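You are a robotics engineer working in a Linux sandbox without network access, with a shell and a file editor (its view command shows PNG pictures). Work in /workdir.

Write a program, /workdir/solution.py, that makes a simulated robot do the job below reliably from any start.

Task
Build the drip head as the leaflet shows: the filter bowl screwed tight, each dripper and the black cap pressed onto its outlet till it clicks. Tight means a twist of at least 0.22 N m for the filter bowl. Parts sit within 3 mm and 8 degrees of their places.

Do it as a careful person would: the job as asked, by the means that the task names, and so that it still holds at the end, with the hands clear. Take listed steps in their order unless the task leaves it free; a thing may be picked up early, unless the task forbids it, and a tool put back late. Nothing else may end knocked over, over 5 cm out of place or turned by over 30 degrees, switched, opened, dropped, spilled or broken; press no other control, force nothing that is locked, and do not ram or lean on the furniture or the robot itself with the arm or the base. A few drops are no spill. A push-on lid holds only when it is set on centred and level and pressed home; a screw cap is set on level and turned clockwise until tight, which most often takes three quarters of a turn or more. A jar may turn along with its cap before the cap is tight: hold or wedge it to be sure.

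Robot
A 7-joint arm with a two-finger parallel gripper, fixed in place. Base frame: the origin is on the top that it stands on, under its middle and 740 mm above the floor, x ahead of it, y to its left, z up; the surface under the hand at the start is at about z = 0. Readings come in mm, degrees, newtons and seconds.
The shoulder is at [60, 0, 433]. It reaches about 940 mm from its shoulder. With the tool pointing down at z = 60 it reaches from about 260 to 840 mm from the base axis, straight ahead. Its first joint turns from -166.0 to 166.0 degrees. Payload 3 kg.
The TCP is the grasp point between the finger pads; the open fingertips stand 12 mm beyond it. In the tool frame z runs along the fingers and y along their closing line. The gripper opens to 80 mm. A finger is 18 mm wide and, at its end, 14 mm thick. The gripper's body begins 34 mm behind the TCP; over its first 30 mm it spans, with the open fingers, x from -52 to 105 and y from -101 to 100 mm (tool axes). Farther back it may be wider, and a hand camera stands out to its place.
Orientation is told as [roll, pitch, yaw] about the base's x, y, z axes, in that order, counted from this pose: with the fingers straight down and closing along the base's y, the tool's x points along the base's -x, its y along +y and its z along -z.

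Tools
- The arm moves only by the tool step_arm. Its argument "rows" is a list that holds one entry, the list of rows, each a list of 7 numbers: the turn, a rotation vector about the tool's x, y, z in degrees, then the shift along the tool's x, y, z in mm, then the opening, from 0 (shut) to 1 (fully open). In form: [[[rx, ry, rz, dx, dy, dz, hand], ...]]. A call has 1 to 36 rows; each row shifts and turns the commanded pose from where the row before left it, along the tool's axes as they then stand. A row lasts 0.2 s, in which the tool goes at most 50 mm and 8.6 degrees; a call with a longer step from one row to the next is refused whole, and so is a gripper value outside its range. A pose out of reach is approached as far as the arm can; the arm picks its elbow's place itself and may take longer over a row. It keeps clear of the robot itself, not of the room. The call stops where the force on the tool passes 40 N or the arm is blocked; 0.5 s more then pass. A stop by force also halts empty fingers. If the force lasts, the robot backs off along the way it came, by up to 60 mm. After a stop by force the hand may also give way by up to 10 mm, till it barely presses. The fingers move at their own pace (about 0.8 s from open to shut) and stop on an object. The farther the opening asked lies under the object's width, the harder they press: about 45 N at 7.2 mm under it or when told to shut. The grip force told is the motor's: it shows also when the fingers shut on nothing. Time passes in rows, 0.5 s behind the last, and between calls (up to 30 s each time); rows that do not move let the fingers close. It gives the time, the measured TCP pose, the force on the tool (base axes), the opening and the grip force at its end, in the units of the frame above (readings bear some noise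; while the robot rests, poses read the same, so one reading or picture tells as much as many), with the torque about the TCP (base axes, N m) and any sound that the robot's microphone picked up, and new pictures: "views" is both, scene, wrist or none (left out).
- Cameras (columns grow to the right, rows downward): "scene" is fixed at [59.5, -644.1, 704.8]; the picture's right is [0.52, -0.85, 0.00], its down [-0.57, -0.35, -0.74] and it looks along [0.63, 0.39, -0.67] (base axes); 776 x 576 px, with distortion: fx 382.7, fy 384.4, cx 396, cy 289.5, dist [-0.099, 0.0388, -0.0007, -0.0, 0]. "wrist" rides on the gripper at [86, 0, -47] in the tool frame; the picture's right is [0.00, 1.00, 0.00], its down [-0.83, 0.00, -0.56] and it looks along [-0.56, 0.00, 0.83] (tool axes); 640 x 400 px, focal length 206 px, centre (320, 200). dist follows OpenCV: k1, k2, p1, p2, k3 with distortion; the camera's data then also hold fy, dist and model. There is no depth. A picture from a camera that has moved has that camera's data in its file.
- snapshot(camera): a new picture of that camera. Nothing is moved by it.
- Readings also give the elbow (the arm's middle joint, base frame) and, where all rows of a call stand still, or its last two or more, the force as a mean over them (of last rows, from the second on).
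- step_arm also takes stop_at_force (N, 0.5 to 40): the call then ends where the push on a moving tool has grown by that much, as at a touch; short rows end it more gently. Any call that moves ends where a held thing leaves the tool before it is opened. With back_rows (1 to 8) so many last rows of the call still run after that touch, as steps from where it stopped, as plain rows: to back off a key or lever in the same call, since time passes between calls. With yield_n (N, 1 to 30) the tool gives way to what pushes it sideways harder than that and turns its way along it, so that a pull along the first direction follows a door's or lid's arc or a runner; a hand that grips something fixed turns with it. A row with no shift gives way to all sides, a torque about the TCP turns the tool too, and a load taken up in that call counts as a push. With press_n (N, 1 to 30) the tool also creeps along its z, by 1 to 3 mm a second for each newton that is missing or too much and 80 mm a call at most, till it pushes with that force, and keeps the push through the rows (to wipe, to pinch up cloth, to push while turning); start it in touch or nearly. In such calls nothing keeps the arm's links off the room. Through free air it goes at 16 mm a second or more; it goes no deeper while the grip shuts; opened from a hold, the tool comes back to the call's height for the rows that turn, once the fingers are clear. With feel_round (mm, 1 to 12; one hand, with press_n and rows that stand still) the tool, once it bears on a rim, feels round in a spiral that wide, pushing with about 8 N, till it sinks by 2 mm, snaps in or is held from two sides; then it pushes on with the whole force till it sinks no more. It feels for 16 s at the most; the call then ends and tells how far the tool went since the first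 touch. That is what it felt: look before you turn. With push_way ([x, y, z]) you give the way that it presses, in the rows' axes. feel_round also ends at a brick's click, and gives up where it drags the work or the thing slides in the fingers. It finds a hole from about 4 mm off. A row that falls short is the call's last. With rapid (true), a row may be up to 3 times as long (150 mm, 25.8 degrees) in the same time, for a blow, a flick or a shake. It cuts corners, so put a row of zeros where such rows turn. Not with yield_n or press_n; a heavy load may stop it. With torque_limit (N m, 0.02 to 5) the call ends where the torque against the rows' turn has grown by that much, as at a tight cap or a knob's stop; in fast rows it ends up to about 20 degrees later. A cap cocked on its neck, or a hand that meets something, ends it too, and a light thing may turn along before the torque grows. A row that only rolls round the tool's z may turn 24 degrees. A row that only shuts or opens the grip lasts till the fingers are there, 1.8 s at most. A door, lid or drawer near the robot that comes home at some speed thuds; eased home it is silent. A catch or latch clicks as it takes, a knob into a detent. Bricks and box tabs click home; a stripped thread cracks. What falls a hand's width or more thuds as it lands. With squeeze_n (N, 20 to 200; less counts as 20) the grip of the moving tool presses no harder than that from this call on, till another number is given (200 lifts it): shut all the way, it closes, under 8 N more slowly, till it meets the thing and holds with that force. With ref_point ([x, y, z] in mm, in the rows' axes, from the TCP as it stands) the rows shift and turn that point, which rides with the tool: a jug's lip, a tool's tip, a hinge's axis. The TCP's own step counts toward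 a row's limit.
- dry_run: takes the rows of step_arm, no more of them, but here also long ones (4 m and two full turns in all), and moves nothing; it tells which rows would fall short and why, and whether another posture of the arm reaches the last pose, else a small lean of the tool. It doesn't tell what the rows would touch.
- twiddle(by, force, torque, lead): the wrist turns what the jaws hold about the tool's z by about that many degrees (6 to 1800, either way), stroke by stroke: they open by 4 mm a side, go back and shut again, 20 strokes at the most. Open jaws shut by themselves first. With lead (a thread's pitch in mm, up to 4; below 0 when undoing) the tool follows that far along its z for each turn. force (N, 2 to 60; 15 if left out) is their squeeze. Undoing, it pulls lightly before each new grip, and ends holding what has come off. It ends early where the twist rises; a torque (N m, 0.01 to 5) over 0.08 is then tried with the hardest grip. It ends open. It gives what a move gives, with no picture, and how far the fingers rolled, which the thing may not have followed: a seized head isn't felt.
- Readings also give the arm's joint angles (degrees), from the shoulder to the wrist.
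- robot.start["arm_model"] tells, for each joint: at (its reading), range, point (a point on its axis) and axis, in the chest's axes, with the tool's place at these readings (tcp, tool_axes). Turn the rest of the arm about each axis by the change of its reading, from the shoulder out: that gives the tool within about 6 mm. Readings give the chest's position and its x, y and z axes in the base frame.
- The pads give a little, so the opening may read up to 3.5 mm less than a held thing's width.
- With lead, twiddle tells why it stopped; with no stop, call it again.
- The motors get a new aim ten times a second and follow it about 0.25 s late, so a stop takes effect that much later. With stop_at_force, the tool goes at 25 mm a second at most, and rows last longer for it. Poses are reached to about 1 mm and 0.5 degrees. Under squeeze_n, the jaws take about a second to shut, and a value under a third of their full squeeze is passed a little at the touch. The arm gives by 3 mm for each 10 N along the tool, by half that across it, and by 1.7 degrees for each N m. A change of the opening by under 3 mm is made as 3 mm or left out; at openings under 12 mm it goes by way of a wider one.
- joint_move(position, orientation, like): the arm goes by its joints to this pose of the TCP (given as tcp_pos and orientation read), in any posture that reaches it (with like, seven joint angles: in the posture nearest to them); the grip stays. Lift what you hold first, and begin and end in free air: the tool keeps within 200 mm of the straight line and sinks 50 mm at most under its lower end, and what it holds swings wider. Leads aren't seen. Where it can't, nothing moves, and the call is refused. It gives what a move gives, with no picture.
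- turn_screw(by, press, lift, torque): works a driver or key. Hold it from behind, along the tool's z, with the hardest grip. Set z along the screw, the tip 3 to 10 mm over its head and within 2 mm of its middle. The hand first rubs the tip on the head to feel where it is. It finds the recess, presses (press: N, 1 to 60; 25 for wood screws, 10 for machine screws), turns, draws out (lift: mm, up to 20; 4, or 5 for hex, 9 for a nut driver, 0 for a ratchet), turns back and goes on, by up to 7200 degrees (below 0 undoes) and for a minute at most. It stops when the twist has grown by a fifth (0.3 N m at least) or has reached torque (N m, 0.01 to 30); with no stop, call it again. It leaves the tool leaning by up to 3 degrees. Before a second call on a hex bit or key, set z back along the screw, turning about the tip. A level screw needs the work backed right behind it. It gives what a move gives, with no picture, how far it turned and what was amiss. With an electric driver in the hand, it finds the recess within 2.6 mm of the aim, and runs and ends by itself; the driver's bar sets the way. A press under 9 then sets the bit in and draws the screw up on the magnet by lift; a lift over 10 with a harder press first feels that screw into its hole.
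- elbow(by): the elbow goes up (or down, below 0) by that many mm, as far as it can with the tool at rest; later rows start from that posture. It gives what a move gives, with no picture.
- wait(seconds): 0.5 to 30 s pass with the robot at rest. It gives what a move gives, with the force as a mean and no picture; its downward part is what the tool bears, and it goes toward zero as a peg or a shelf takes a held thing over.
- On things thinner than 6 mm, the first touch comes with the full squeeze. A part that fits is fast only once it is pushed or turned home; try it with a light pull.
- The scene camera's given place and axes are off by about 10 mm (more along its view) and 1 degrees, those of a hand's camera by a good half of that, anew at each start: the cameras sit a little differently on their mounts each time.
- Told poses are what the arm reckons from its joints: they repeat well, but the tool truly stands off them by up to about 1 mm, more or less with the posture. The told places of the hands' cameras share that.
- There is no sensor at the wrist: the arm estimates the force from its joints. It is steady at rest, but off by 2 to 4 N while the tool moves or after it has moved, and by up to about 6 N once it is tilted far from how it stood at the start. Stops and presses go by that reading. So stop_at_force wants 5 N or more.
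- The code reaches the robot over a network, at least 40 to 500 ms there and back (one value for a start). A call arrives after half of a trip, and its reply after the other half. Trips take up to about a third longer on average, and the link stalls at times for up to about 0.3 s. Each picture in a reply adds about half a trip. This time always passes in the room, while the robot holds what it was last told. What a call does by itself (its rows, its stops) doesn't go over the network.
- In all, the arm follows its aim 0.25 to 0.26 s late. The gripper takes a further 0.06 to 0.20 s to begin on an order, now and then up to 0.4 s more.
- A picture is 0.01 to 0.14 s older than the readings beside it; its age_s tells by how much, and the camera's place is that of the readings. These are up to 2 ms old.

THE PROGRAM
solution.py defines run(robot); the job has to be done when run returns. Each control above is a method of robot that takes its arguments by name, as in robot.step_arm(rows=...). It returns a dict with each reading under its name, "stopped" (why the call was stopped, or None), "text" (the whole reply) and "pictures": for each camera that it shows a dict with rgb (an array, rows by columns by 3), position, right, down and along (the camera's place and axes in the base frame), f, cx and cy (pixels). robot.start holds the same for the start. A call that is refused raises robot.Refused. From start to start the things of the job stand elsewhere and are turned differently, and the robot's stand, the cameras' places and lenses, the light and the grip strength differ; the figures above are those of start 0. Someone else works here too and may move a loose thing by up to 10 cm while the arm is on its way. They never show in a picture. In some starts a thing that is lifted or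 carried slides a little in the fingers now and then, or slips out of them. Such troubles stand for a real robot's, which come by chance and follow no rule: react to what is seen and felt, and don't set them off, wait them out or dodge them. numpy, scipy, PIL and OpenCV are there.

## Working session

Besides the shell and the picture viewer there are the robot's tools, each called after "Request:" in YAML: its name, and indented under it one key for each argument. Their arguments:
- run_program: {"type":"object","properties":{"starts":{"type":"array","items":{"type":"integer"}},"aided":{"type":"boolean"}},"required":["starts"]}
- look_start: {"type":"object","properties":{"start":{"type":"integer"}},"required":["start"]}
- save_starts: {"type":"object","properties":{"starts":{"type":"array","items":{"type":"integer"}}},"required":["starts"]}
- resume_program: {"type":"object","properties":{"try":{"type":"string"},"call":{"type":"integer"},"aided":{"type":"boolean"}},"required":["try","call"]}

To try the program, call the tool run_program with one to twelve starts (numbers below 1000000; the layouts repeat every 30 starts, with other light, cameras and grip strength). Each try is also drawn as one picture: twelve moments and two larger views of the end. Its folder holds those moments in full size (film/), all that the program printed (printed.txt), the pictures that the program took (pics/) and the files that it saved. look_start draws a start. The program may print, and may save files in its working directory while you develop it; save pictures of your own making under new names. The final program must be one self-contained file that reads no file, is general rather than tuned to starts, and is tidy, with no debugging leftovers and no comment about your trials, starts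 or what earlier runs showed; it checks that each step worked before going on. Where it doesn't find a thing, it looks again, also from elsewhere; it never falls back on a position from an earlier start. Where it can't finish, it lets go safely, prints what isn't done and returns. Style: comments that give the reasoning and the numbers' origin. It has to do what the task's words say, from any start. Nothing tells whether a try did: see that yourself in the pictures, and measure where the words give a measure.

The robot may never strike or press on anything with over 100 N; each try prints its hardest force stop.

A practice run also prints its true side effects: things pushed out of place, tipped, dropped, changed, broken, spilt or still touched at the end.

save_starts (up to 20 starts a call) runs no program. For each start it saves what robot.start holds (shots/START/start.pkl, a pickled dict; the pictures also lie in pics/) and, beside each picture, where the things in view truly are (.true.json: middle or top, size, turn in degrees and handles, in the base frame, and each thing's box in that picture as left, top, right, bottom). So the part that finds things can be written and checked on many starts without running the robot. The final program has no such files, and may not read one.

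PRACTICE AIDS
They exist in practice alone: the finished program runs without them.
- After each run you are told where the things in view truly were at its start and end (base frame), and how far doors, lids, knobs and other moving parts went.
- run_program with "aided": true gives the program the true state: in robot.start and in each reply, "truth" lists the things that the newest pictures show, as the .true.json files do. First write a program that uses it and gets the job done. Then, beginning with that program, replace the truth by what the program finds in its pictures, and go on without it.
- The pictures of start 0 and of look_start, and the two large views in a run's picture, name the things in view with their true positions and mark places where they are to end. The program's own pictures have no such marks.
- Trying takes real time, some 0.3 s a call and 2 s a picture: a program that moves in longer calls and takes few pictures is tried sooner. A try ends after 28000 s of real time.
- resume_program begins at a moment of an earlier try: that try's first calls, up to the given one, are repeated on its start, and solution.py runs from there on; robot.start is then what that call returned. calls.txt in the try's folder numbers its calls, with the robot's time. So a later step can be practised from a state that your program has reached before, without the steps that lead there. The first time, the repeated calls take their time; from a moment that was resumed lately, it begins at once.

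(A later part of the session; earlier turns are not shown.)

```bash
cd /workdir; for f in src/*.py; do awk -v f=$f 'length>120 && !/self\.note\(|print\("T:/ {print f":"NR":"$0}' $f; done
```

```text
src/b_vision.py:284:            within, beyond = (paper[np.clip(p[..., 1], 0, paper.shape[0] - 1), np.clip(p[..., 0], 0, paper.shape[1] - 1)]
src/c_parts.py:205:        part.match = np.mean([agreement(view, part, view.likeness(kind), known)[0] for view, known in zip(views, knowns)])
src/c_parts.py:213:    bounds = [(place[0] - 30, place[0] + 30), (place[1] - 30, place[1] + 30), (0, 60 + 2 * half), (-200, 200), (-1.6, 1.6)]
src/c_parts.py:220:    for height, (tilt, way) in itertools.product(np.arange(DECK, NECK_TOP + 1, 2), [(0, 0), *grid((6, 12, 18), all_yaws(30))]):
src/c_parts.py:223:        neck = np.vstack([ring.middle + circle(axis, 16) * NECK_R, frame.to_base(circle(UP, 16) * NECK_R + UP * NECK_TOP)])
src/d_world.py:66:        bend = np.arccos((span ** 2 - a ** 2 - b ** 2) / (2 * a * b)) + np.arcsin(UPPER_ARM[0] / a) - np.arcsin(FOREARM[0] / b)
src/d_world.py:73:    swivel = np.degrees(np.arctan2(-(forearm * left).sum(axis=-1), -(forearm * np.cross(line, left)).sum(axis=-1) / span))
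src/d_world.py:82:        upper = axes @ (rotation("y", q[:, 0]) @ rotation("z", q[:, 1]) @ rotation("y", q[:, 2]) @ rotation("z", q[:, 3])).transpose(0, 2, 1)
src/d_world.py:112:        slopes = np.hstack([tcp[1:] - tcp[0], Rotation.from_matrix(axes[1:] @ axes[0].T).as_rotvec(degrees=True)]) / 0.01
src/d_world.py:211:                                for spheres in (finger_spheres(gap), HAND if held is None else np.vstack([HAND, held]))])
src/d_world.py:292:        jobs on the bench have grey and black parts too, so those kinds are looked for only where they can have got to."""
src/d_world.py:312:                elif same and same[0].axis @ old.axis < -0.5 and (kind == "screen" or kind == "black" and same[0].upright):
src/d_world.py:317:            seen.sort(key=lambda part: max(self.strayed(kind, part.middle), 150) / 1000 - part.match - 0.2 * part.clarity)
src/d_world.py:344:        return view.fingers() | view.paint([rim for part in parts for rim in part.rims()], 3) | self.backdrop(view, False)
src/d_world.py:348:        if kind in COLOURS and sum(part.kind == kind and part.match > 0.72 for part in self.fitted + self.loose) < KIT[kind]:
src/e_plan.py:97:    routes.sort(key=lambda route: (effort(route[:-1], route[1:]) + 30).sum() + 4 * (held is not None) * route[:, 2].max())
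src/e_plan.py:135:    screened = nearest(bench.fixtures() + bench.sheets(), point + (eyes - point)[:, None] * np.linspace(0.1, 1, 16)[:, None])
src/e_plan.py:288:    for cost, grasp, gap in best_grasps(bench, start, part, grasps, 0, width(part.kind) if goal else girth(part.kind), 6):
src/e_plan.py:298:    return np.vstack([poses_at(ring.middle + spoke * out + UP * 6.3, bearing(run) + np.array([0, 180]), (0, 15, -15, 30))
src/e_plan.py:306:        groups = [(ring_grasps(part, GASKET_BORE + 2.5, 1.0), 0.0, 8.0), (ring_grasps(part, 0.0, 0.3), 20.0, girth("gasket"))]
src/e_plan.py:312:        for along, skew in itertools.product((middle, part.grip_length * 0.2, part.grip_length * 0.8), range(-45, 120, 15)):
src/e_plan.py:321:            for grasps, cost, span in groups for grasp in grasps for rise in rises if grasp[2] + rise >= lowest_tcp(grasp[4])]
src/e_plan.py:323:        rows += [(*grasp, 120.0, width(part.kind)) for grasp in end_grasps(part, part.grip_length + 15.5, (30, 38, -30))]
src/e_plan.py:332:        found = found or best_grasps(bench, start, part, grasps + np.pad(heading(grasps[:, 3]), ((0, 0), (0, 2))) * aside,
src/e_plan.py:369:        move = plan_turn(bench, start, part, end_grasps(part, grip_height(part.kind) + 0.5, (35, 40, 45, 50, -34, -40)), 90.0)
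src/f_arm.py:36:        """Rows of at most `step` mm and 7 degrees. A mere shift keeps the hand as it is, even if a stop left it askew."""
src/g_job.py:138:        knowns = [np.float32(~self.bench.explained(view) * np.maximum(1 - self.bench.backdrop(view) / 2, view.likeness(kind)))
src/g_job.py:154:            view = self.look_at(part.middle, 170.0, tried) if part else self.look_at(next(sweep) * [1, 1, 0], 240.0, tried)
src/g_job.py:230:        part = resting(part.kind, part.middle, UP * np.sign(part.axis[2]) if standing else lying_axis(part.kind, bearing(part.axis)))
src/g_job.py:403:        for turn, force, allowed in ((0, 25.0, 1.0), (0, 32.0, 1.0), (90, 32.0, 1.5), (45, 32.0, 2.0), (135, 32.0, 2.0)):
```

```bash
cd /workdir; cat src/c_parts.py
```

```text
def resting(kind, place, axis, floor=0.0):
    """The part with its middle over `place` and its lowest point on `floor`."""
    part = Part(kind, np.zeros(3), np.asarray(axis, float))
    lowest = min(h * axis[2] - radius * np.hypot(*axis[:2]) for radius, *ends in part.shape for h in ends)
    part.foot = np.array([*(place[:2] - part.middle[:2]), floor - lowest])
    return part


def lying_axis(kind, angle):
    """The bowl lies on its collar and on its closed end, which is 3 degrees lower."""
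    return unit(heading(angle) - UP * (0.052 if kind == "bowl" else 0.0))


def stances(kind, place, step):
    """The ways in which a part can rest at a place."""
    if kind == "gasket":
        return [resting(kind, place, UP, REST_TOP), resting(kind, place, UP)]
    turns = np.arange(0.0, 180.0 if len(SHAPES[kind]) == 1 else 360.0, step)
    axes = [UP, -UP] if kind == "bowl" else [UP]
    return [resting(kind, place, axis) for axis in axes + [lying_axis(kind, angle) for angle in turns]]


def silhouette(view, part, border):
    """The part's mask in a patch of the picture, a rim round it, and the patch's top left pixel."""
    outlines = [view.project(points) for points in part.rims()]
    corner = np.floor(np.vstack(outlines).min(axis=0)).astype(int) - border
    size = np.minimum(np.ceil(np.vstack(outlines).max(axis=0)).astype(int) + border - corner, 500)
    fine = np.zeros(size[::-1] * 3, np.uint8)

    def fill(outline, value):
        cv2.fillConvexPoly(fine, cv2.convexHull(np.int32((outline - corner) * 3 + 1.5)), value)

    for outline in outlines:
        fill(outline, 255)
    if part.kind == "gasket":
        fill(view.project(part.middle + circle(part.axis, 24) * (GASKET_BORE - 0.5)), 0)
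    mask = cv2.resize(fine, tuple(size), interpolation=cv2.INTER_AREA).astype(np.float32) / 255
    disc = cv2.getStructuringElement(cv2.MORPH_ELLIPSE, (2 * border - 1,) * 2)
    return mask, cv2.dilate(mask, disc) - mask, corner


def patch(image, corner, size, outside=0.0):
    return cv2.warpAffine(image, np.float32([[1, 0, -corner[0]], [0, 1, -corner[1]]]), tuple(size[::-1]),
                          flags=cv2.INTER_NEAREST, borderValue=outside)


def pixels_per_mm(view, point):
    return view.focal / max((point - view.place) @ view.axes[:, 2], 30.0)


def agreement(view, part, like, known):
    """Overlap over union of the silhouette and the likeness where that is `known`, and the share known."""
    mask, rim, corner = silhouette(view, part, int(3 + 5 * pixels_per_mm(view, part.middle)))
    like, known = patch(like, corner, mask.shape), patch(known, corner, mask.shape)
    overlap = (np.minimum(mask, like) * known).sum()
    union = (np.maximum(mask, like * (mask + rim)) * known).sum()
    return overlap / (union + 1e-6), (mask * known).sum() / (mask.sum() + 1e-6)


def outline_error(view, part, cover, known):
    """How far the outline seen lies off the part's, in mm. Unlike the overlap, this weighs a dripper's thin
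    nozzle heavily. Blur shifts the whole outline by up to a pixel, which does not count."""
    scale = pixels_per_mm(view, part.middle)
    mask, rim, corner = silhouette(view, part, int(2 + 10 * scale))
    cover, counted = patch(cover, corner, mask.shape), patch(known, corner, mask.shape) * (mask + rim)
    mask, cover, counted = (cv2.resize(image, None, fx=3, fy=3) for image in (mask, cover, counted))
    outside, inside = (cv2.distanceTransform(np.uint8(side), cv2.DIST_L2, 3) / 3 for side in (mask < 0.5, mask >= 0.5))
    off = outside - np.minimum(inside, 1 + 2 * scale) - np.array([-1.0, -0.5, 0.0, 0.5])[:, None, None]
    error = ((cover - (off < 0)) * off * counted).sum(axis=(1, 2)).min() / 9 / scale ** 3
    return np.sqrt(error / (part.grip_length + 2 * part.shape[0][0]))


def coverage(view, part):
    """How much of each pixel a coloured part covers, judged against its own tint as this view shows it."""
    tint = contrast(view, part) / (view.light + 6)
    mask, _, corner = silhouette(view, part, 2)
    weight = mask * patch(view.likeness(part.kind), corner, mask.shape) + 1e-6
    own = max(np.average(patch(tint, corner, mask.shape), weights=weight), 0.01)
    others = np.max([view.likeness(kind) for kind in COLOURS if kind != part.kind], axis=0)
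    return ramp(tint / own, 0.45, 0.3) * (1 - cv2.dilate(cv2.erode(others, None), None, iterations=2))


def slide(view, part, evidence, radius):
    """Slides the part over the bench, up to `radius`, to where its silhouette gathers most evidence."""
    scale = pixels_per_mm(view, part.middle)
    mask, _, corner = silhouette(view, part, 2)
    reach = int(radius * scale) + 2
    gain = cv2.matchTemplate(patch(evidence, corner - reach, np.add(mask.shape, 2 * reach)), mask, cv2.TM_CCORR)
    near_best = gain >= gain.max() - 0.02 * abs(gain.max())
    row, column = np.unravel_index(np.argmax(gain), gain.shape)
    labels = ndimage.label(near_best)[0]
    shift = np.array(ndimage.center_of_mass(labels == labels[row, column]))[::-1] - reach
    place = view.at_height(view.project(part.middle) + shift, part.middle[2])
    return part if place is None else Part(part.kind, part.foot + place - part.middle, part.axis)


def contrast(view, part):
    """A map that is linear in the colours, high on the part and zero on wood in any shade."""
    if part.kind == "black":
        return -view.light - view.warmth
    if part.kind == "screen":
        return -view.warmth
    mask, _, corner = silhouette(view, part, 2)
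    weight = mask * patch(view.likeness(part.kind), corner, mask.shape)
    colour = (patch(view.rgb, corner, mask.shape) * weight[..., None]).sum(axis=(0, 1))
    wood = unit(np.array(WOOD))
    return view.rgb @ np.float32(unit(colour - wood * (colour @ wood)))


def part_edges(view, part):
    """The part's edges as the camera sees them, each with the map that shows it."""
    image = contrast(view, part)
    outlines = [cylinder_outline(part.foot, part.axis, cylinder, view.place, 36 if cylinder[0] > 5 else 12)
                for cylinder in part.shape]
    hulls = [cv2.convexHull(np.float32(view.project(points))) for points in part.rims()]
    for index, edges in enumerate(outlines):
        outer = [all(cv2.pointPolygonTest(hull, tuple(pixel), True) < -1 for hull in hulls[:index] + hulls[index + 1:])
                 for pixel in view.project(edges[:, :3])]
        yield edges[outer], image
    if part.kind == "gasket":       # of its bore the near side shows the upper rim, the far side the lower
        rims = [edge_ring(part.foot + part.axis * h, part.axis, GASKET_BORE, 36) * np.repeat([1, 1, -1], 3)
                for h in (0.0, part.grip_length)]
        facing = ((view.place - rims[0][:, :3]) * rims[0][:, 6:]).sum(axis=1) > 0
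        yield np.where(facing[:, None], *rims), image
    if part.kind == "screen" and part.upright:
        yield edge_ring(part.foot + part.axis * part.grip_length, part.axis, SCREEN_BORE, 36), -view.light


def refine(view, part, moved, spread, hidden, reaches=(3, 2, 1.5)):
    """Fits the part's edges; `moved(part, values)` displaces it, by about `spread` at most.
    Returns the part and the share of its edge points that agree."""
    values = np.zeros(len(spread))
    for reach in reaches:
        now = moved(part, values)
        matches = [(edges, *find_edges(view, image, edges, reach, 6, hidden)) for edges, image in part_edges(view, now)]
        points, found, normals, pixels = (np.concatenate(column) for column in zip(*matches))

        def misfit(trial):
            then = moved(part, trial)
            turn = Rotation.from_rotvec(np.cross(now.axis, then.axis))
            placed = turn.apply(points[:, :3] - now.foot) + then.foot
            return ((view.project(placed) - pixels) * normals).sum(axis=1)[found]

        values, errors = settle(values, misfit, 0 * values, spread, 0.4 * reach)
    return moved(part, values), (abs(errors) < 1.2).sum() / len(found)


def shifted_on_bench(part, values):
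    axis = Rotation.from_rotvec(UP * values[2], degrees=True).apply(part.axis)
    return Part(part.kind, part.middle + [*values[:2], 0] - axis * part.grip_length / 2, axis)


def cap_marks(view, cap):
    """The black cap is as long as it is wide, so its shading has to tell how it lies. Gives how uneven that
    is on the face and along the side, and whether the seam is nearer to the top than to the foot."""
    sight, spokes = unit(view.place - cap.middle), circle(cap.axis, 36)

    def shades(heights, radii):
        points = cap.foot + cap.axis * np.reshape(heights, (-1, 1, 1)) + spokes * np.reshape(radii, (-1, 1, 1))
        return np.log(view.sample(view.light, view.project(points)) + 15)

    side, face = shades(range(2, 19), 10), shades(20 * (cap.axis @ sight > 0), range(5, 9))
    face = (face[:, :18] + face[:, 18:]) / 2        # the slope of a shadow cancels between opposite points
    shown = np.maximum([*(spokes @ sight - 0.35), 7 * (abs(cap.axis @ sight) - 0.35)], 1e-6)
    low, high = shades([20 - SEAM, SEAM], 10) @ shown[:-1]
    return np.average([*side.std(axis=0), face.std()], weights=shown), high < low


def fit_part(view, kind, place, backdrop, hidden):
    """The best stance of a part near `place`, or None. Pixels of the `backdrop`, the known things that may
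    be before or behind the part, count only if they have the part's own colour."""
    like = view.likeness(kind)
    known = np.float32(~hidden & (~backdrop | (like > 0.5) & (kind in COLOURS)))
    evidence = (2 * like - 1) * known
    trials = [slide(view, part, evidence, 8 + part.grip_length / 3) for part in stances(kind, place, 15.0)]
    cover = coverage(view, trials[0]) if len(SHAPES[kind]) > 1 else None
    plain_view = trust_in(view, trials[0]) > 0.8 and agreement(view, trials[0], like, known)[1] > 0.995

    def fault(part):
        match = agreement(view, part, like, known)[0]
        if cover is not None:
            return outline_error(view, part, cover, known) / 4 - match
        uneven = cap_marks(view, part)[0] if kind == "black" and plain_view else 0.0
        return 2 * uneven + 0.1 * (not part.upright) - match       # these lie only after a mishap

    trials = [refine(view, slide(view, part, evidence, 3), shifted_on_bench, [3, 3, 10], known < 0.5)[0]
              for part in sorted(trials, key=fault)[:3]]
    best = min(trials, key=fault)
    if kind == "black" and not best.upright and not cap_marks(view, best)[1]:
        best = best.flipped()
    best.match, share = agreement(view, best, like, known)
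    best.clarity = trust_in(view, best)
    return best if share > 0.55 else None


def fit_askew(kind, place, views, knowns, solids):
    """A part in any stance near `place` and outside the solids, fitted to its silhouettes in several views."""
    half = Part(kind, place, UP).grip_length / 2

    def posed(values):
        axis = heading(values[3]) * np.cos(values[4]) + UP * np.sin(values[4])
        part = Part(kind, values[:3] - axis * half, axis, clarity=1.0, askew=True)
        part.match = np.mean([agreement(view, part, view.likeness(kind), known)[0] for view, known in zip(views, knowns)])
        return part

    def fault(values):
        part = posed(values)
        points = part_spheres(part)[:, :3]
        return -part.match - min(nearest(solids, points, most=0.0).min(), points[:, 2].min(), 0) / 100

    bounds = [(place[0] - 30, place[0] + 30), (place[1] - 30, place[1] + 30), (0, 60 + 2 * half), (-200, 200), (-1.6, 1.6)]
    return posed(optimize.differential_evolution(fault, bounds, popsize=10, maxiter=60, polish=False, seed=0).x)


def round_the_neck(view, frame):
    """How well the view agrees with a gasket round the neck, at any height and cocked by up to 18 degrees."""
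    like, free, best = view.likeness("gasket"), ~view.fingers(2), 0.0
    for height, (tilt, way) in itertools.product(np.arange(DECK, NECK_TOP + 1, 2), [(0, 0), *grid((6, 12, 18), all_yaws(30))]):
        axis = unit(UP + heading(way) * np.tan(np.radians(tilt)))
        ring = Part("gasket", frame.to_base([0, 0, height]), axis)
        neck = np.vstack([ring.middle + circle(axis, 16) * NECK_R, frame.to_base(circle(UP, 16) * NECK_R + UP * NECK_TOP)])
        best = max(best, agreement(view, ring, like, np.float32(free & ~view.paint([neck])))[0])
    return best


def seeds(view, kind, hidden):
    """Places on the bench where a patch of the kind's colour and of about its size is seen."""
    sample = stances(kind, np.zeros(3), 360.0)[0]
    _, _, stats, centres = cv2.connectedComponentsWithStats(np.uint8((view.likeness(kind) > 0.5) & ~hidden))
    area = 700.0 if kind == "gasket" else 2 * sample.shape[0][0] * sample.grip_length
    for (*_, pixels), centre in zip(stats[1:], centres[1:]):
        place = view.at_height(centre, sample.middle[2]) if pixels > 15 else None
        if place is not None and 0.2 < pixels / pixels_per_mm(view, place) ** 2 / area < 5:
            yield place


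def in_sight(view, part, hidden):
    return view.sample(np.float32(hidden), view.project(np.vstack(part.rims(8))), 1.0).mean() < 0.3


def trust_in(view, part):
    """How well a view can tell a part's stance, 0 to 1: best from close by and from steeply above."""
    sight = view.place - part.middle
    distance = np.linalg.norm(sight)
    return float(min(sight[2] / distance / 0.87, 1) ** 2 * min(220 / distance, 1))


def trust(part):
    return part.match * part.clarity
```

```bash
cd /workdir; cat src/e_plan.py
```

```text
# ---------------------------------------------------------------------------------------------- planning

SPREAD = 17.0       # the opening that is asked of the jaws inside the gasket


def width(kind):
    """The opening at which the jaws hold a part. The soft gasket is held from inside, on the backs of the
    fingers: that keeps it round and centres it on the tool."""
    return 13.0 if kind == "gasket" else 2 * SHAPES[kind][1 if kind == "bowl" else 0][0]


def girth(kind):
    return 2 * SHAPES[kind][0][0]


def loose_opening(kind, margin=10.0):
    return max(width(kind) - margin, 0.0) if kind == "gasket" else width(kind) + margin


def lowest_tcp(tilt):
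    """The height at which a tilted hand, by its fingertips, camera or clamp, comes to 1.5 mm off the bench."""
    t = np.radians(tilt)
    corners = np.array([(-9, FINGERTIP), (9, FINGERTIP), (-52, -45), (95, -48), (105, -62)])
    return 1.5 + np.max([z * np.cos(t) - x * np.sin(t) for x, z in corners], axis=0)


def all_yaws(step=15.0):
    return np.arange(-180.0, 180.0, step)


def poses_at(point, yaws, tilts):
    turns = grid(yaws, tilts)
    return np.hstack([np.tile(point, (len(turns), 1)), turns])


def in_tool(part, pose):
    """The part in the frame of the tool that grips it there."""
    axes = tool_axes(pose)
    return Part(part.kind, (part.foot - pose[:3]) @ axes, part.axis @ axes)


def in_base(held, pose):
    axes = tool_axes(pose)
    return Part(held.kind, axes @ held.foot + pose[:3], axes @ held.axis)


def part_spheres(part):
    points = np.vstack(part.rims(10) + [part.middle + circle(part.axis, 10) * part.shape[0][0]])
    return np.column_stack([points, np.zeros(len(points))])


def effort(start, goals):
    """A rough measure of the way between poses, in mm."""
    change = abs(pose_change(start, goals))
    return np.linalg.norm(change[..., :3], axis=-1) + 2 * change[..., 3] + 2 * change[..., 4]


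def penalty(room):
    """Costs rise steeply as the room shrinks; under 1.5 mm, the error of the model, a pose is ruled out."""
    return np.where(room > 1.5, (200 / np.clip(room, 1.5, 20) - 10) * [0.4, 1, 1, 0.6], np.inf).sum(axis=-1)


def cheapest(costs, extra, batch=150, most=3000):
    """The index and the total of the cheapest candidate. `extra(indices)` gives the costs that take long
    to compute; they are asked for only while they can matter."""
    order = np.argsort(costs)[:most]
    best, least = None, np.inf
    for indices in (order[start:start + batch] for start in range(0, len(order), batch)):
        if costs[indices[0]] >= least - 1:
            break
        totals = costs[indices] + extra(indices)
        if totals.min() < least:
            best, least = indices[totals.argmin()], totals.min()
    return best, least


def find_route(bench, joints, goal, rise, gap, held=None):
    """Postures from the present one to a pose `rise` over `goal`, with the elbow placed for the way down: direct,
    or straight up, across and straight down. The hand turns either on the way or at one place of it. A held part
    goes low and in short strides, which are slow: if it slips, it does not fly far."""
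    solids, start = bench.obstacles(), pose_of(*(row[0] for row in link_frames(joints)[-1]))
    last = bench.posture(goal[None], solids)[0][0]
    if np.isnan(last).any():
        raise Trouble("a place is out of reach")
    goal, last = raised(goal, rise), risen(last, rise)
    open_bench = [bench.manifold.to_base([np.clip(bench.manifold.to_local(pose[:3])[0], -50, 300), -90, 0])
                  for pose in ((start + goal) / 2, goal)]
    ways = [[start, goal], [goal], [start]]
    for place, keep in itertools.product((start[:3], goal[:3], *open_bench), (1, 0)):
        ways.append([start, *(np.array([*place, end[3], end[4] * keep]) for end in (start, goal)), goal])
    routes = [np.array([start, goal])]
    for way, lift in itertools.product(ways, (0, 20, 45, 80, 130, 200, 300)):
        route = np.array([start, *([*pose[:2], max(start[2], goal[2]) + lift, *pose[3:]] for pose in way), goal])
        routes.append(route[np.append(effort(route[:-1], route[1:]) > 3, True) | (np.arange(len(route)) == 0)])
    routes.sort(key=lambda route: (effort(route[:-1], route[1:]) + 30).sum() + 4 * (held is not None) * route[:, 2].max())
    solids = solids + [Solid.box(bench.manifold, (-500, -500, -50), (900, 500, -8))]    # the bench, nearly

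    def room(path):
        return np.hstack([bench.hand_room(*link_frames(path)[-1], gap, solids, held), bench.arm_room(path, solids)])

    best, most = None, -11.5
    for route in routes:
        corners = np.vstack([joints, bench.posture(route[1:], solids)[0][:-1], last])
        if np.isnan(corners).any():
            continue
        knots = np.vstack([joint_line(a, b, 350.0 if held is None else 45.0) for a, b in zip(corners, corners[1:])])
        path = np.vstack([np.linspace(a, b, int(abs(b - a).max() / 4 + abs(b - a)[:4].max() / 3) + 2)
                          for a, b in zip([joints, *knots], knots)])
        rooms = room(path)
        # Near its ends a route cannot have more room than they have.
        swept = np.linalg.norm(np.diff(placed(HAND[:22:10], *link_frames(path)[-1]), axis=0), axis=-1).max(axis=1)
        gone = np.append(0, swept.cumsum())[:, None]
        wanted = np.minimum(rooms[0] + gone / 12, rooms[-1] + (gone[-1] - gone) / 12) - 1
        spare = (rooms - np.minimum(wanted, [16, 16, 12, 6])).min()
        if spare >= 0:
            return knots
        if spare > most + 1.5:      # a longer route has to be clearly better
            best, most = knots, spare
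    if best is None:
        raise Trouble("no clear route")
    return best


def find_lookout(bench, start, point, gap, distance, avoid=()):
    """A pose whose camera sees `point` from steeply above, past the fingers, and not from a place to avoid."""
    leans = [UP] + [unit(UP + heading(angle) * 0.4) for angle in np.arange(0.0, 360.0, 60.0)]
    eyes = np.array([point + lean * distance * farther for lean in leans for farther in (1.0, 1.3, 1.7)])
    poses = np.vstack([poses_at(eye, all_yaws(30.0), (-15, 0, 15, 30)) for eye in eyes])
    eyes, axes = poses[:, :3].copy(), tool_axes(poses)
    poses[:, :3] -= axes @ CAMERA_PLACE
    sight = unit(point - eyes)
    right, down, _ = np.einsum("ni,nij->jn", sight, axes @ CAMERA_AXES)
    screened = nearest(bench.fixtures() + bench.sheets(), point + (eyes - point)[:, None] * np.linspace(0.1, 1, 16)[:, None])
    costs = (effort(start, poses) / 40 + np.linalg.norm(eyes - point, axis=1) / 8 + 100 * (1 + sight[:, 2])
             + 20 * np.hypot(right, down + 0.2) + 40 * (screened.min(axis=1) < 12)
             + 100 * sum(np.linalg.norm(eyes - place, axis=1) < 60 for place in avoid))
    costs[(down < -0.6) | (down > 0.1)] = np.inf
    index, _ = cheapest(costs, lambda i: 2 * penalty(bench.room(poses[i], gap) - 10))
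    if index is None:
        raise Trouble("no place to look from")
    return poses[index]


@dataclass
class Move:
    """One pick and one set-down, to "mount", "turn" or "shift" a part."""
    cost: float = np.inf
    grasp: np.ndarray = None
    gap: float = 0.0
    put: np.ndarray = None
    purpose: str = ""

    def __lt__(self, other):
        return self.cost < other.cost


def best_grasps(bench, start, part, grasps, costs, spans, count):
    """The cheapest few of the grasps, each as (cost, grasp, opening). `spans` tell how wide the part is between
    the open jaws; the more they open beyond that, the more error is forgiven."""
    costs = costs + effort(start, grasps) / 100 + 80 * sum(effort(missed, grasps) < 45 for missed in bench.missed)
    palm = placed(HAND, grasps[:, :3], tool_axes(grasps))
    neighbours = [solid for other in bench.loose if other is not part for solid in part_solids(other)]
    way_up = part_spheres(part)[:, :3] + UP * np.array([15, 30])[:, None, None]
    able = (nearest(part_solids(part), palm, HAND[:, 3]).min(axis=1) > 3) & (nearest(neighbours, way_up).min() > -1)
    found, spans = [], np.broadcast_to(spans, len(grasps))
    for span, (margin, extra) in itertools.product(np.unique(spans[able]), ((14, 0), (7, 12))):
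        gap = 0.0 if part.kind == "gasket" and not part.askew else span + margin
        these = np.flatnonzero(able & (spans == span))
        if gap <= 80:
            room = np.min([bench.room(grasps[these], opening, part) for opening in {gap, gap or SPREAD}], axis=0)
            totals = costs[these] + extra + penalty(room)
            found += [(total, grasps[i], gap) for total, i in zip(totals, these) if np.isfinite(total)]
    return sorted(found, key=lambda entry: entry[0])[:count]


def grip_height(kind):
    """How far from its foot a part is gripped. The fingertips then stay off the manifold, and the palm,
    34 mm behind the TCP, off the part. The gasket stands proud of the fingertips, so that the neck can take it."""
    return {"gasket": FINGERTIP + 1.2, "screen": 46.0, "bowl": 54.0}.get(kind, 16.0)


def upright_grasps(part, tilts=(0, 10, -10, 20, -20, 30, -30, 40)):
    """Grasps of a part that stands on either end."""
    height = part.middle[2] - part.grip_length / 2 + grip_height(part.kind)
    grasps = poses_at([*part.middle[:2], height], all_yaws(), (0, 3, 6, 9) if part.kind == "gasket" else tilts)
    grasps[:, 2] = np.maximum(height, lowest_tcp(grasps[:, 4]))
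    return grasps[grasps[:, 2] < height + 3]


def plan_mount(bench, start, part, seat):
    """Takes an upright part to its seat, with the one tilt that suits both places best."""
    grasps, best = upright_grasps(part), Move()
    if part.kind == "bowl":         # it is screwed on about the fingers' axis
        grasps = grasps[grasps[:, 4] == 0]
    elif part.kind == "gasket":     # it is let go at the top of the neck
        seat = seat + UP * (NECK_TOP + 3 - DECK)
    puts = poses_at(seat + UP * grip_height(part.kind), bench.manifold.yaw + all_yaws(), np.unique(grasps[:, 4]))
    put_costs = penalty(bench.room(puts, loose_opening(part.kind), part) + [3, 0, 0, 0])
    put_costs -= np.min(put_costs, initial=1e3)
    leaning = abs(grasps[:, 4]) * (4.0 if part.kind == "gasket" else 0.4)   # its shallow grip bears little tilt
    for cost, grasp, gap in best_grasps(bench, start, part, grasps, leaning, width(part.kind), None):
        totals = np.where(puts[:, 4] == grasp[4], cost + put_costs + effort(grasp, puts) / 50, np.inf)
        best = min(best, Move(totals.min(), grasp, gap, puts[totals.argmin()], "mount"))
    return best


def free_spots(bench, part, shunned=None):
    """Places to set a part down, with their costs: far from other things and from the bench's edge, in easy
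    reach, near where it is, and outside a `shunned` circle (middle, radius)."""
    spots = bench.manifold.to_base(grid(range(-140, 420, 28), range(-225, -50, 25), (0,)))
    clear = np.full(len(spots), 100.0)
    for solid in bench.obstacles(part):
        clear = np.minimum(clear, solid.distance(spots + UP * 8) - part.shape[0][0])
    edge = bench.inside(spots) - part.shape[0][0]
    reach = np.hypot(*(spots - SHOULDER)[:, :2].T)
    costs = (np.maximum(60 - clear, 0) / 2 + np.maximum(90 - edge, 0) / 3 + np.maximum(reach - 660, 0) / 8
             + np.linalg.norm(spots - part.middle, axis=1) / 40)
    if shunned:
        costs += 100 * (np.hypot(*(spots - shunned[0])[:, :2].T) < shunned[1])
    good = np.flatnonzero((clear > 20) & (edge > 35) & (reach < 745))
    good = good[np.argsort(costs[good])[:40]]
    return spots[good], costs[good]


def set_down(held, spot, yaw, tilt):
    """The pose that sets the held part on the bench at `spot`, and the height from which it is left to fall."""
    pose = np.array([0, 0, 0, yaw, tilt], float)
    part = in_base(held, pose)
    pose[:3] = resting(part.kind, spot, part.axis).foot - part.foot
    fall = max(lowest_tcp(tilt) - pose[2], 0)
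    return raised(pose, fall), fall


def plan_put(bench, part, grasp, tilts, spots, spot_costs, yaws=None):
    """The cheapest set-down among the spots for each (tilt, cost); `yaws` may name one yaw for each spot."""
    held = in_tool(part, grasp)
    puts, costs = [np.zeros((0, 5))], [np.zeros(0)]
    for tilt, cost in tilts:
        over_origin, fall = set_down(held, np.zeros(3), 0.0, tilt)
        index, yaw = np.arange(len(spots)), yaws
        if yaws is None:
            index, yaw = np.repeat(index, len(all_yaws(20.0))), np.tile(all_yaws(20.0), len(spots))
        place = spots[index] + heading(yaw) * over_origin[0] + heading(yaw + 90) * over_origin[1] + UP * over_origin[2]
        puts.append(np.column_stack([place, yaw, np.full(len(yaw), tilt)]))
        costs.append(spot_costs[index] + cost + 3 * fall + effort(grasp, puts[-1]) / 60)
    puts, costs = np.vstack(puts), np.concatenate(costs)
    index, cost = cheapest(costs, lambda i: penalty(bench.room(puts[i], loose_opening(part.kind), part) - 2))
    return (None if index is None else puts[index]), cost


def squared(part, grasp):
    """The part once the jaws have shut on it."""
    if abs(part.axis[2]) > 0.5 or part.kind == "gasket":
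        return part
    turn = rotation("z", wrap(4 * (grasp[3] - bearing(part.axis))) / 4)[0]
    return Part(part.kind, grasp[:3] + turn @ (part.foot - grasp[:3]), turn @ part.axis)


def lying_grasps(part, along, tilts, skew=0.0):
    """Grasps of a lying part, `along` its axis from the foot, with the jaws square to it but for a skew."""
    point = part.foot + part.axis * along
    grasps = poses_at(point, bearing(part.axis) + skew + np.array([0, 180]), tilts)
    grasps[:, 2] = np.maximum(point[2], lowest_tcp(grasps[:, 4]))
    return grasps[grasps[:, 2] < point[2] + 7]


def end_grasps(part, along, tilts):
    """Grasps with the wrist leaning over a lying part's top end, from which it can be turned upright."""
    grasps = lying_grasps(part, along, tilts)
    return grasps[heading(grasps[:, 3]) @ part.axis * grasps[:, 4] > 0]


def turned_tilts(part, grasp, goal):
    """Tilts that bring the part's axis to within 20 degrees of the elevation `goal`, with their costs; a part
    that leans less than that settles by itself. A tall one tips over sooner."""
    tilts = np.arange(-54.0, 53.0, 2.0)
    axis = tool_axes(poses_at(np.zeros(3), [0.0], tilts)) @ in_tool(part, grasp).axis
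    lean = abs(np.degrees(np.arcsin(np.clip(axis[:, 2], -1, 1))) - goal) * part.grip_length / width(part.kind)
    costs = lean * 0.7 + np.maximum(tilts - 46, 0) + 3 * np.maximum(lowest_tcp(tilts) - grip_height(part.kind), 0)
    return [(tilts[i], lean[i] * 0.7) for i in np.argsort(costs)[:5:2] if lean[i] < 20]


def plan_turn(bench, start, part, grasps, goal):
    """Picks a part and sets it down with its axis at the elevation `goal`."""
    (spots, spot_costs), best = free_spots(bench, part), Move()
    for cost, grasp, gap in best_grasps(bench, start, part, grasps, 0, width(part.kind) if goal else girth(part.kind), 6):
        if cost < best.cost:
            put, more = plan_put(bench, part, grasp, turned_tilts(part, grasp, goal), spots, spot_costs)
            best = min(best, Move(cost + more, grasp, gap, put, "turn"))
    return best


def ring_grasps(ring, out, slope):
    """Grasps `out` from the gasket's middle, with the jaws closing along a spoke that rises by less than `slope`."""
    spokes = circle(ring.axis, 36)
    return np.vstack([poses_at(ring.middle + spoke * out + UP * 6.3, bearing(run) + np.array([0, 180]), (0, 15, -15, 30))
                      for spoke, run in zip(spokes, np.cross(UP, spokes)) if -0.3 < spoke[2] < slope])


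def loose_grasps(part):
    """Grasps that need only serve to move a part, with their costs and spans. They may be shallow, off its
    middle, or askew: the jaws then turn it square as they shut, or take a short part by its ends."""
    if part.kind == "gasket" and part.askew:
        groups = [(ring_grasps(part, GASKET_BORE + 2.5, 1.0), 0.0, 8.0), (ring_grasps(part, 0.0, 0.3), 20.0, girth("gasket"))]
    elif abs(part.axis[2]) > 0.9:
        groups = [(upright_grasps(part), 0.0, width(part.kind))]
    else:
        tilts, groups = (0, 10, -10, 20, -20, 30, -30, 34, 38, -38, 45), []
        short, middle = part.grip_length < 30, part.grip_length / 2 + 2
        for along, skew in itertools.product((middle, part.grip_length * 0.2, part.grip_length * 0.8), range(-45, 120, 15)):
            off = abs(wrap(2 * skew)) / 2
            if off <= (15 if along != middle else 90 if short else 30):
                across = 2 * max(radius for radius, low, high in part.shape if low - 9 < along < high + 9)
                span = across / np.cos(np.radians(min(off, 30))) + 18 * np.tan(np.radians(min(off, 30)))
                cost = np.interp(off, (0, 15, 30, 45, 60, 90), (0, 8, 25, 70, 70, 45)) + 15 * (along != middle)
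                groups.append((lying_grasps(part, along, tilts, skew), cost, round(span)))
    rises = (0,) if part.kind == "gasket" and not part.askew else (0, 3, 6)
    rows = [(*raised(grasp, rise), cost + 4 * rise + 0.2 * abs(grasp[4]), span)
            for grasps, cost, span in groups for grasp in grasps for rise in rises if grasp[2] + rise >= lowest_tcp(grasp[4])]
    if part.shape is DRIPPER and not part.upright:      # at the end of the reach, the pads' corners take its nozzle
        rows += [(*grasp, 120.0, width(part.kind)) for grasp in end_grasps(part, part.grip_length + 15.5, (30, 38, -30))]
    return np.array(rows)[:, :5], *np.array(rows)[:, 5:].T


def plan_shift(bench, start, part, shunned=None):
    """Carries a part that is cramped, far away or badly turned to where the next move will be easy."""
    (spots, spot_costs), headings, best = free_spots(bench, part, shunned), None, Move()
    (grasps, costs, spans), found = loose_grasps(part), []
    for aside in (0, 4, -4, 7.5, -7.5):     # where it must, the edge of the pads will do
        found = found or best_grasps(bench, start, part, grasps + np.pad(heading(grasps[:, 3]), ((0, 0), (0, 2))) * aside,
                                     costs + 10 * abs(aside), spans, 5)
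    for cost, grasp, gap in found:
        if headings is None and abs(part.axis[2]) < 0.5:
            spots, spot_costs, headings = raising_places(bench, part, spots, spot_costs)
        if cost < best.cost:
            gripped = squared(part, grasp)
            yaws = None if headings is None else wrap(headings + grasp[3] - bearing(gripped.axis))
            put, more = plan_put(bench, gripped, grasp, [(grasp[4], 0.0)], spots, spot_costs, yaws)
            best = min(best, Move(cost + more, grasp, gap, put, "shift"))
    return best


def raising_places(bench, part, spots, spot_costs):
    """Spots and headings at which a lying part can be taken to raise it, even if it ends 10 degrees off."""
    headings = np.arange(0.0, 360.0, 10.0)
    places, costs = [], []
    for spot, spot_cost in zip(spots, spot_costs):
        grasps = poses_at(spot + UP * max(part.middle[2], lowest_tcp(45.0)), headings, (45,))
        grasps[:, :3] += heading(headings) * (grip_height(part.kind) - part.grip_length / 2)
        room = bench.room(grasps, width(part.kind) + 14, part)
        cost = penalty(np.min([room, np.roll(room, 1, axis=0), np.roll(room, -1, axis=0)], axis=0) - 3) + spot_cost
        places += [(*spot, angle) for angle in headings[np.isfinite(cost)]]
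        costs += list(cost[np.isfinite(cost)])
    places = np.reshape(places, (-1, 4))
    return places[:, :3], np.array(costs), places[:, 3]


def plan_move(bench, start, part, seat, shifts=0):
    """The next move for a part. A detour counts as 35, and more with each one already made."""
    if part.askew:
        move = Move()
    elif part.upright:
        move = plan_mount(bench, start, part, seat)
    elif part.axis[2] < -0.5:
        move = plan_turn(bench, start, part, upright_grasps(part, (50, 40, -30)), 0.0)
    else:
        move = plan_turn(bench, start, part, end_grasps(part, grip_height(part.kind) + 0.5, (35, 40, 45, 50, -34, -40)), 90.0)
    detour = 35.0 * (1 + 2 * shifts)
    if move.cost > detour + 15:
        shift = plan_shift(bench, start, part)
        shift.cost += detour
        move = min(move, shift)
    return move


def stroke_range(bench, seat):
    """The yaw from which the hand can screw the bowl, and how far: a third of a turn if there is room."""
    point = bench.manifold.to_base(seat) + UP * grip_height("bowl")
    poses = poses_at(point, bearing(point - SHOULDER) - np.arange(-180.0, 100.0, 10.0), (0,))
    costs = penalty(np.maximum(bench.room(poses, 60.0), [PLENTY, 0, 0, 0])) + abs(poses[:, 3] - poses[:, 3].mean()) / 50
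    spans = [(costs[i:i + count + 1].max() + 60 / count, poses[i, 3], 10.0 * count)
             for count in (12, 9, 6, 4) for i in range(len(poses) - count)]
    return min(spans)[1:]
```

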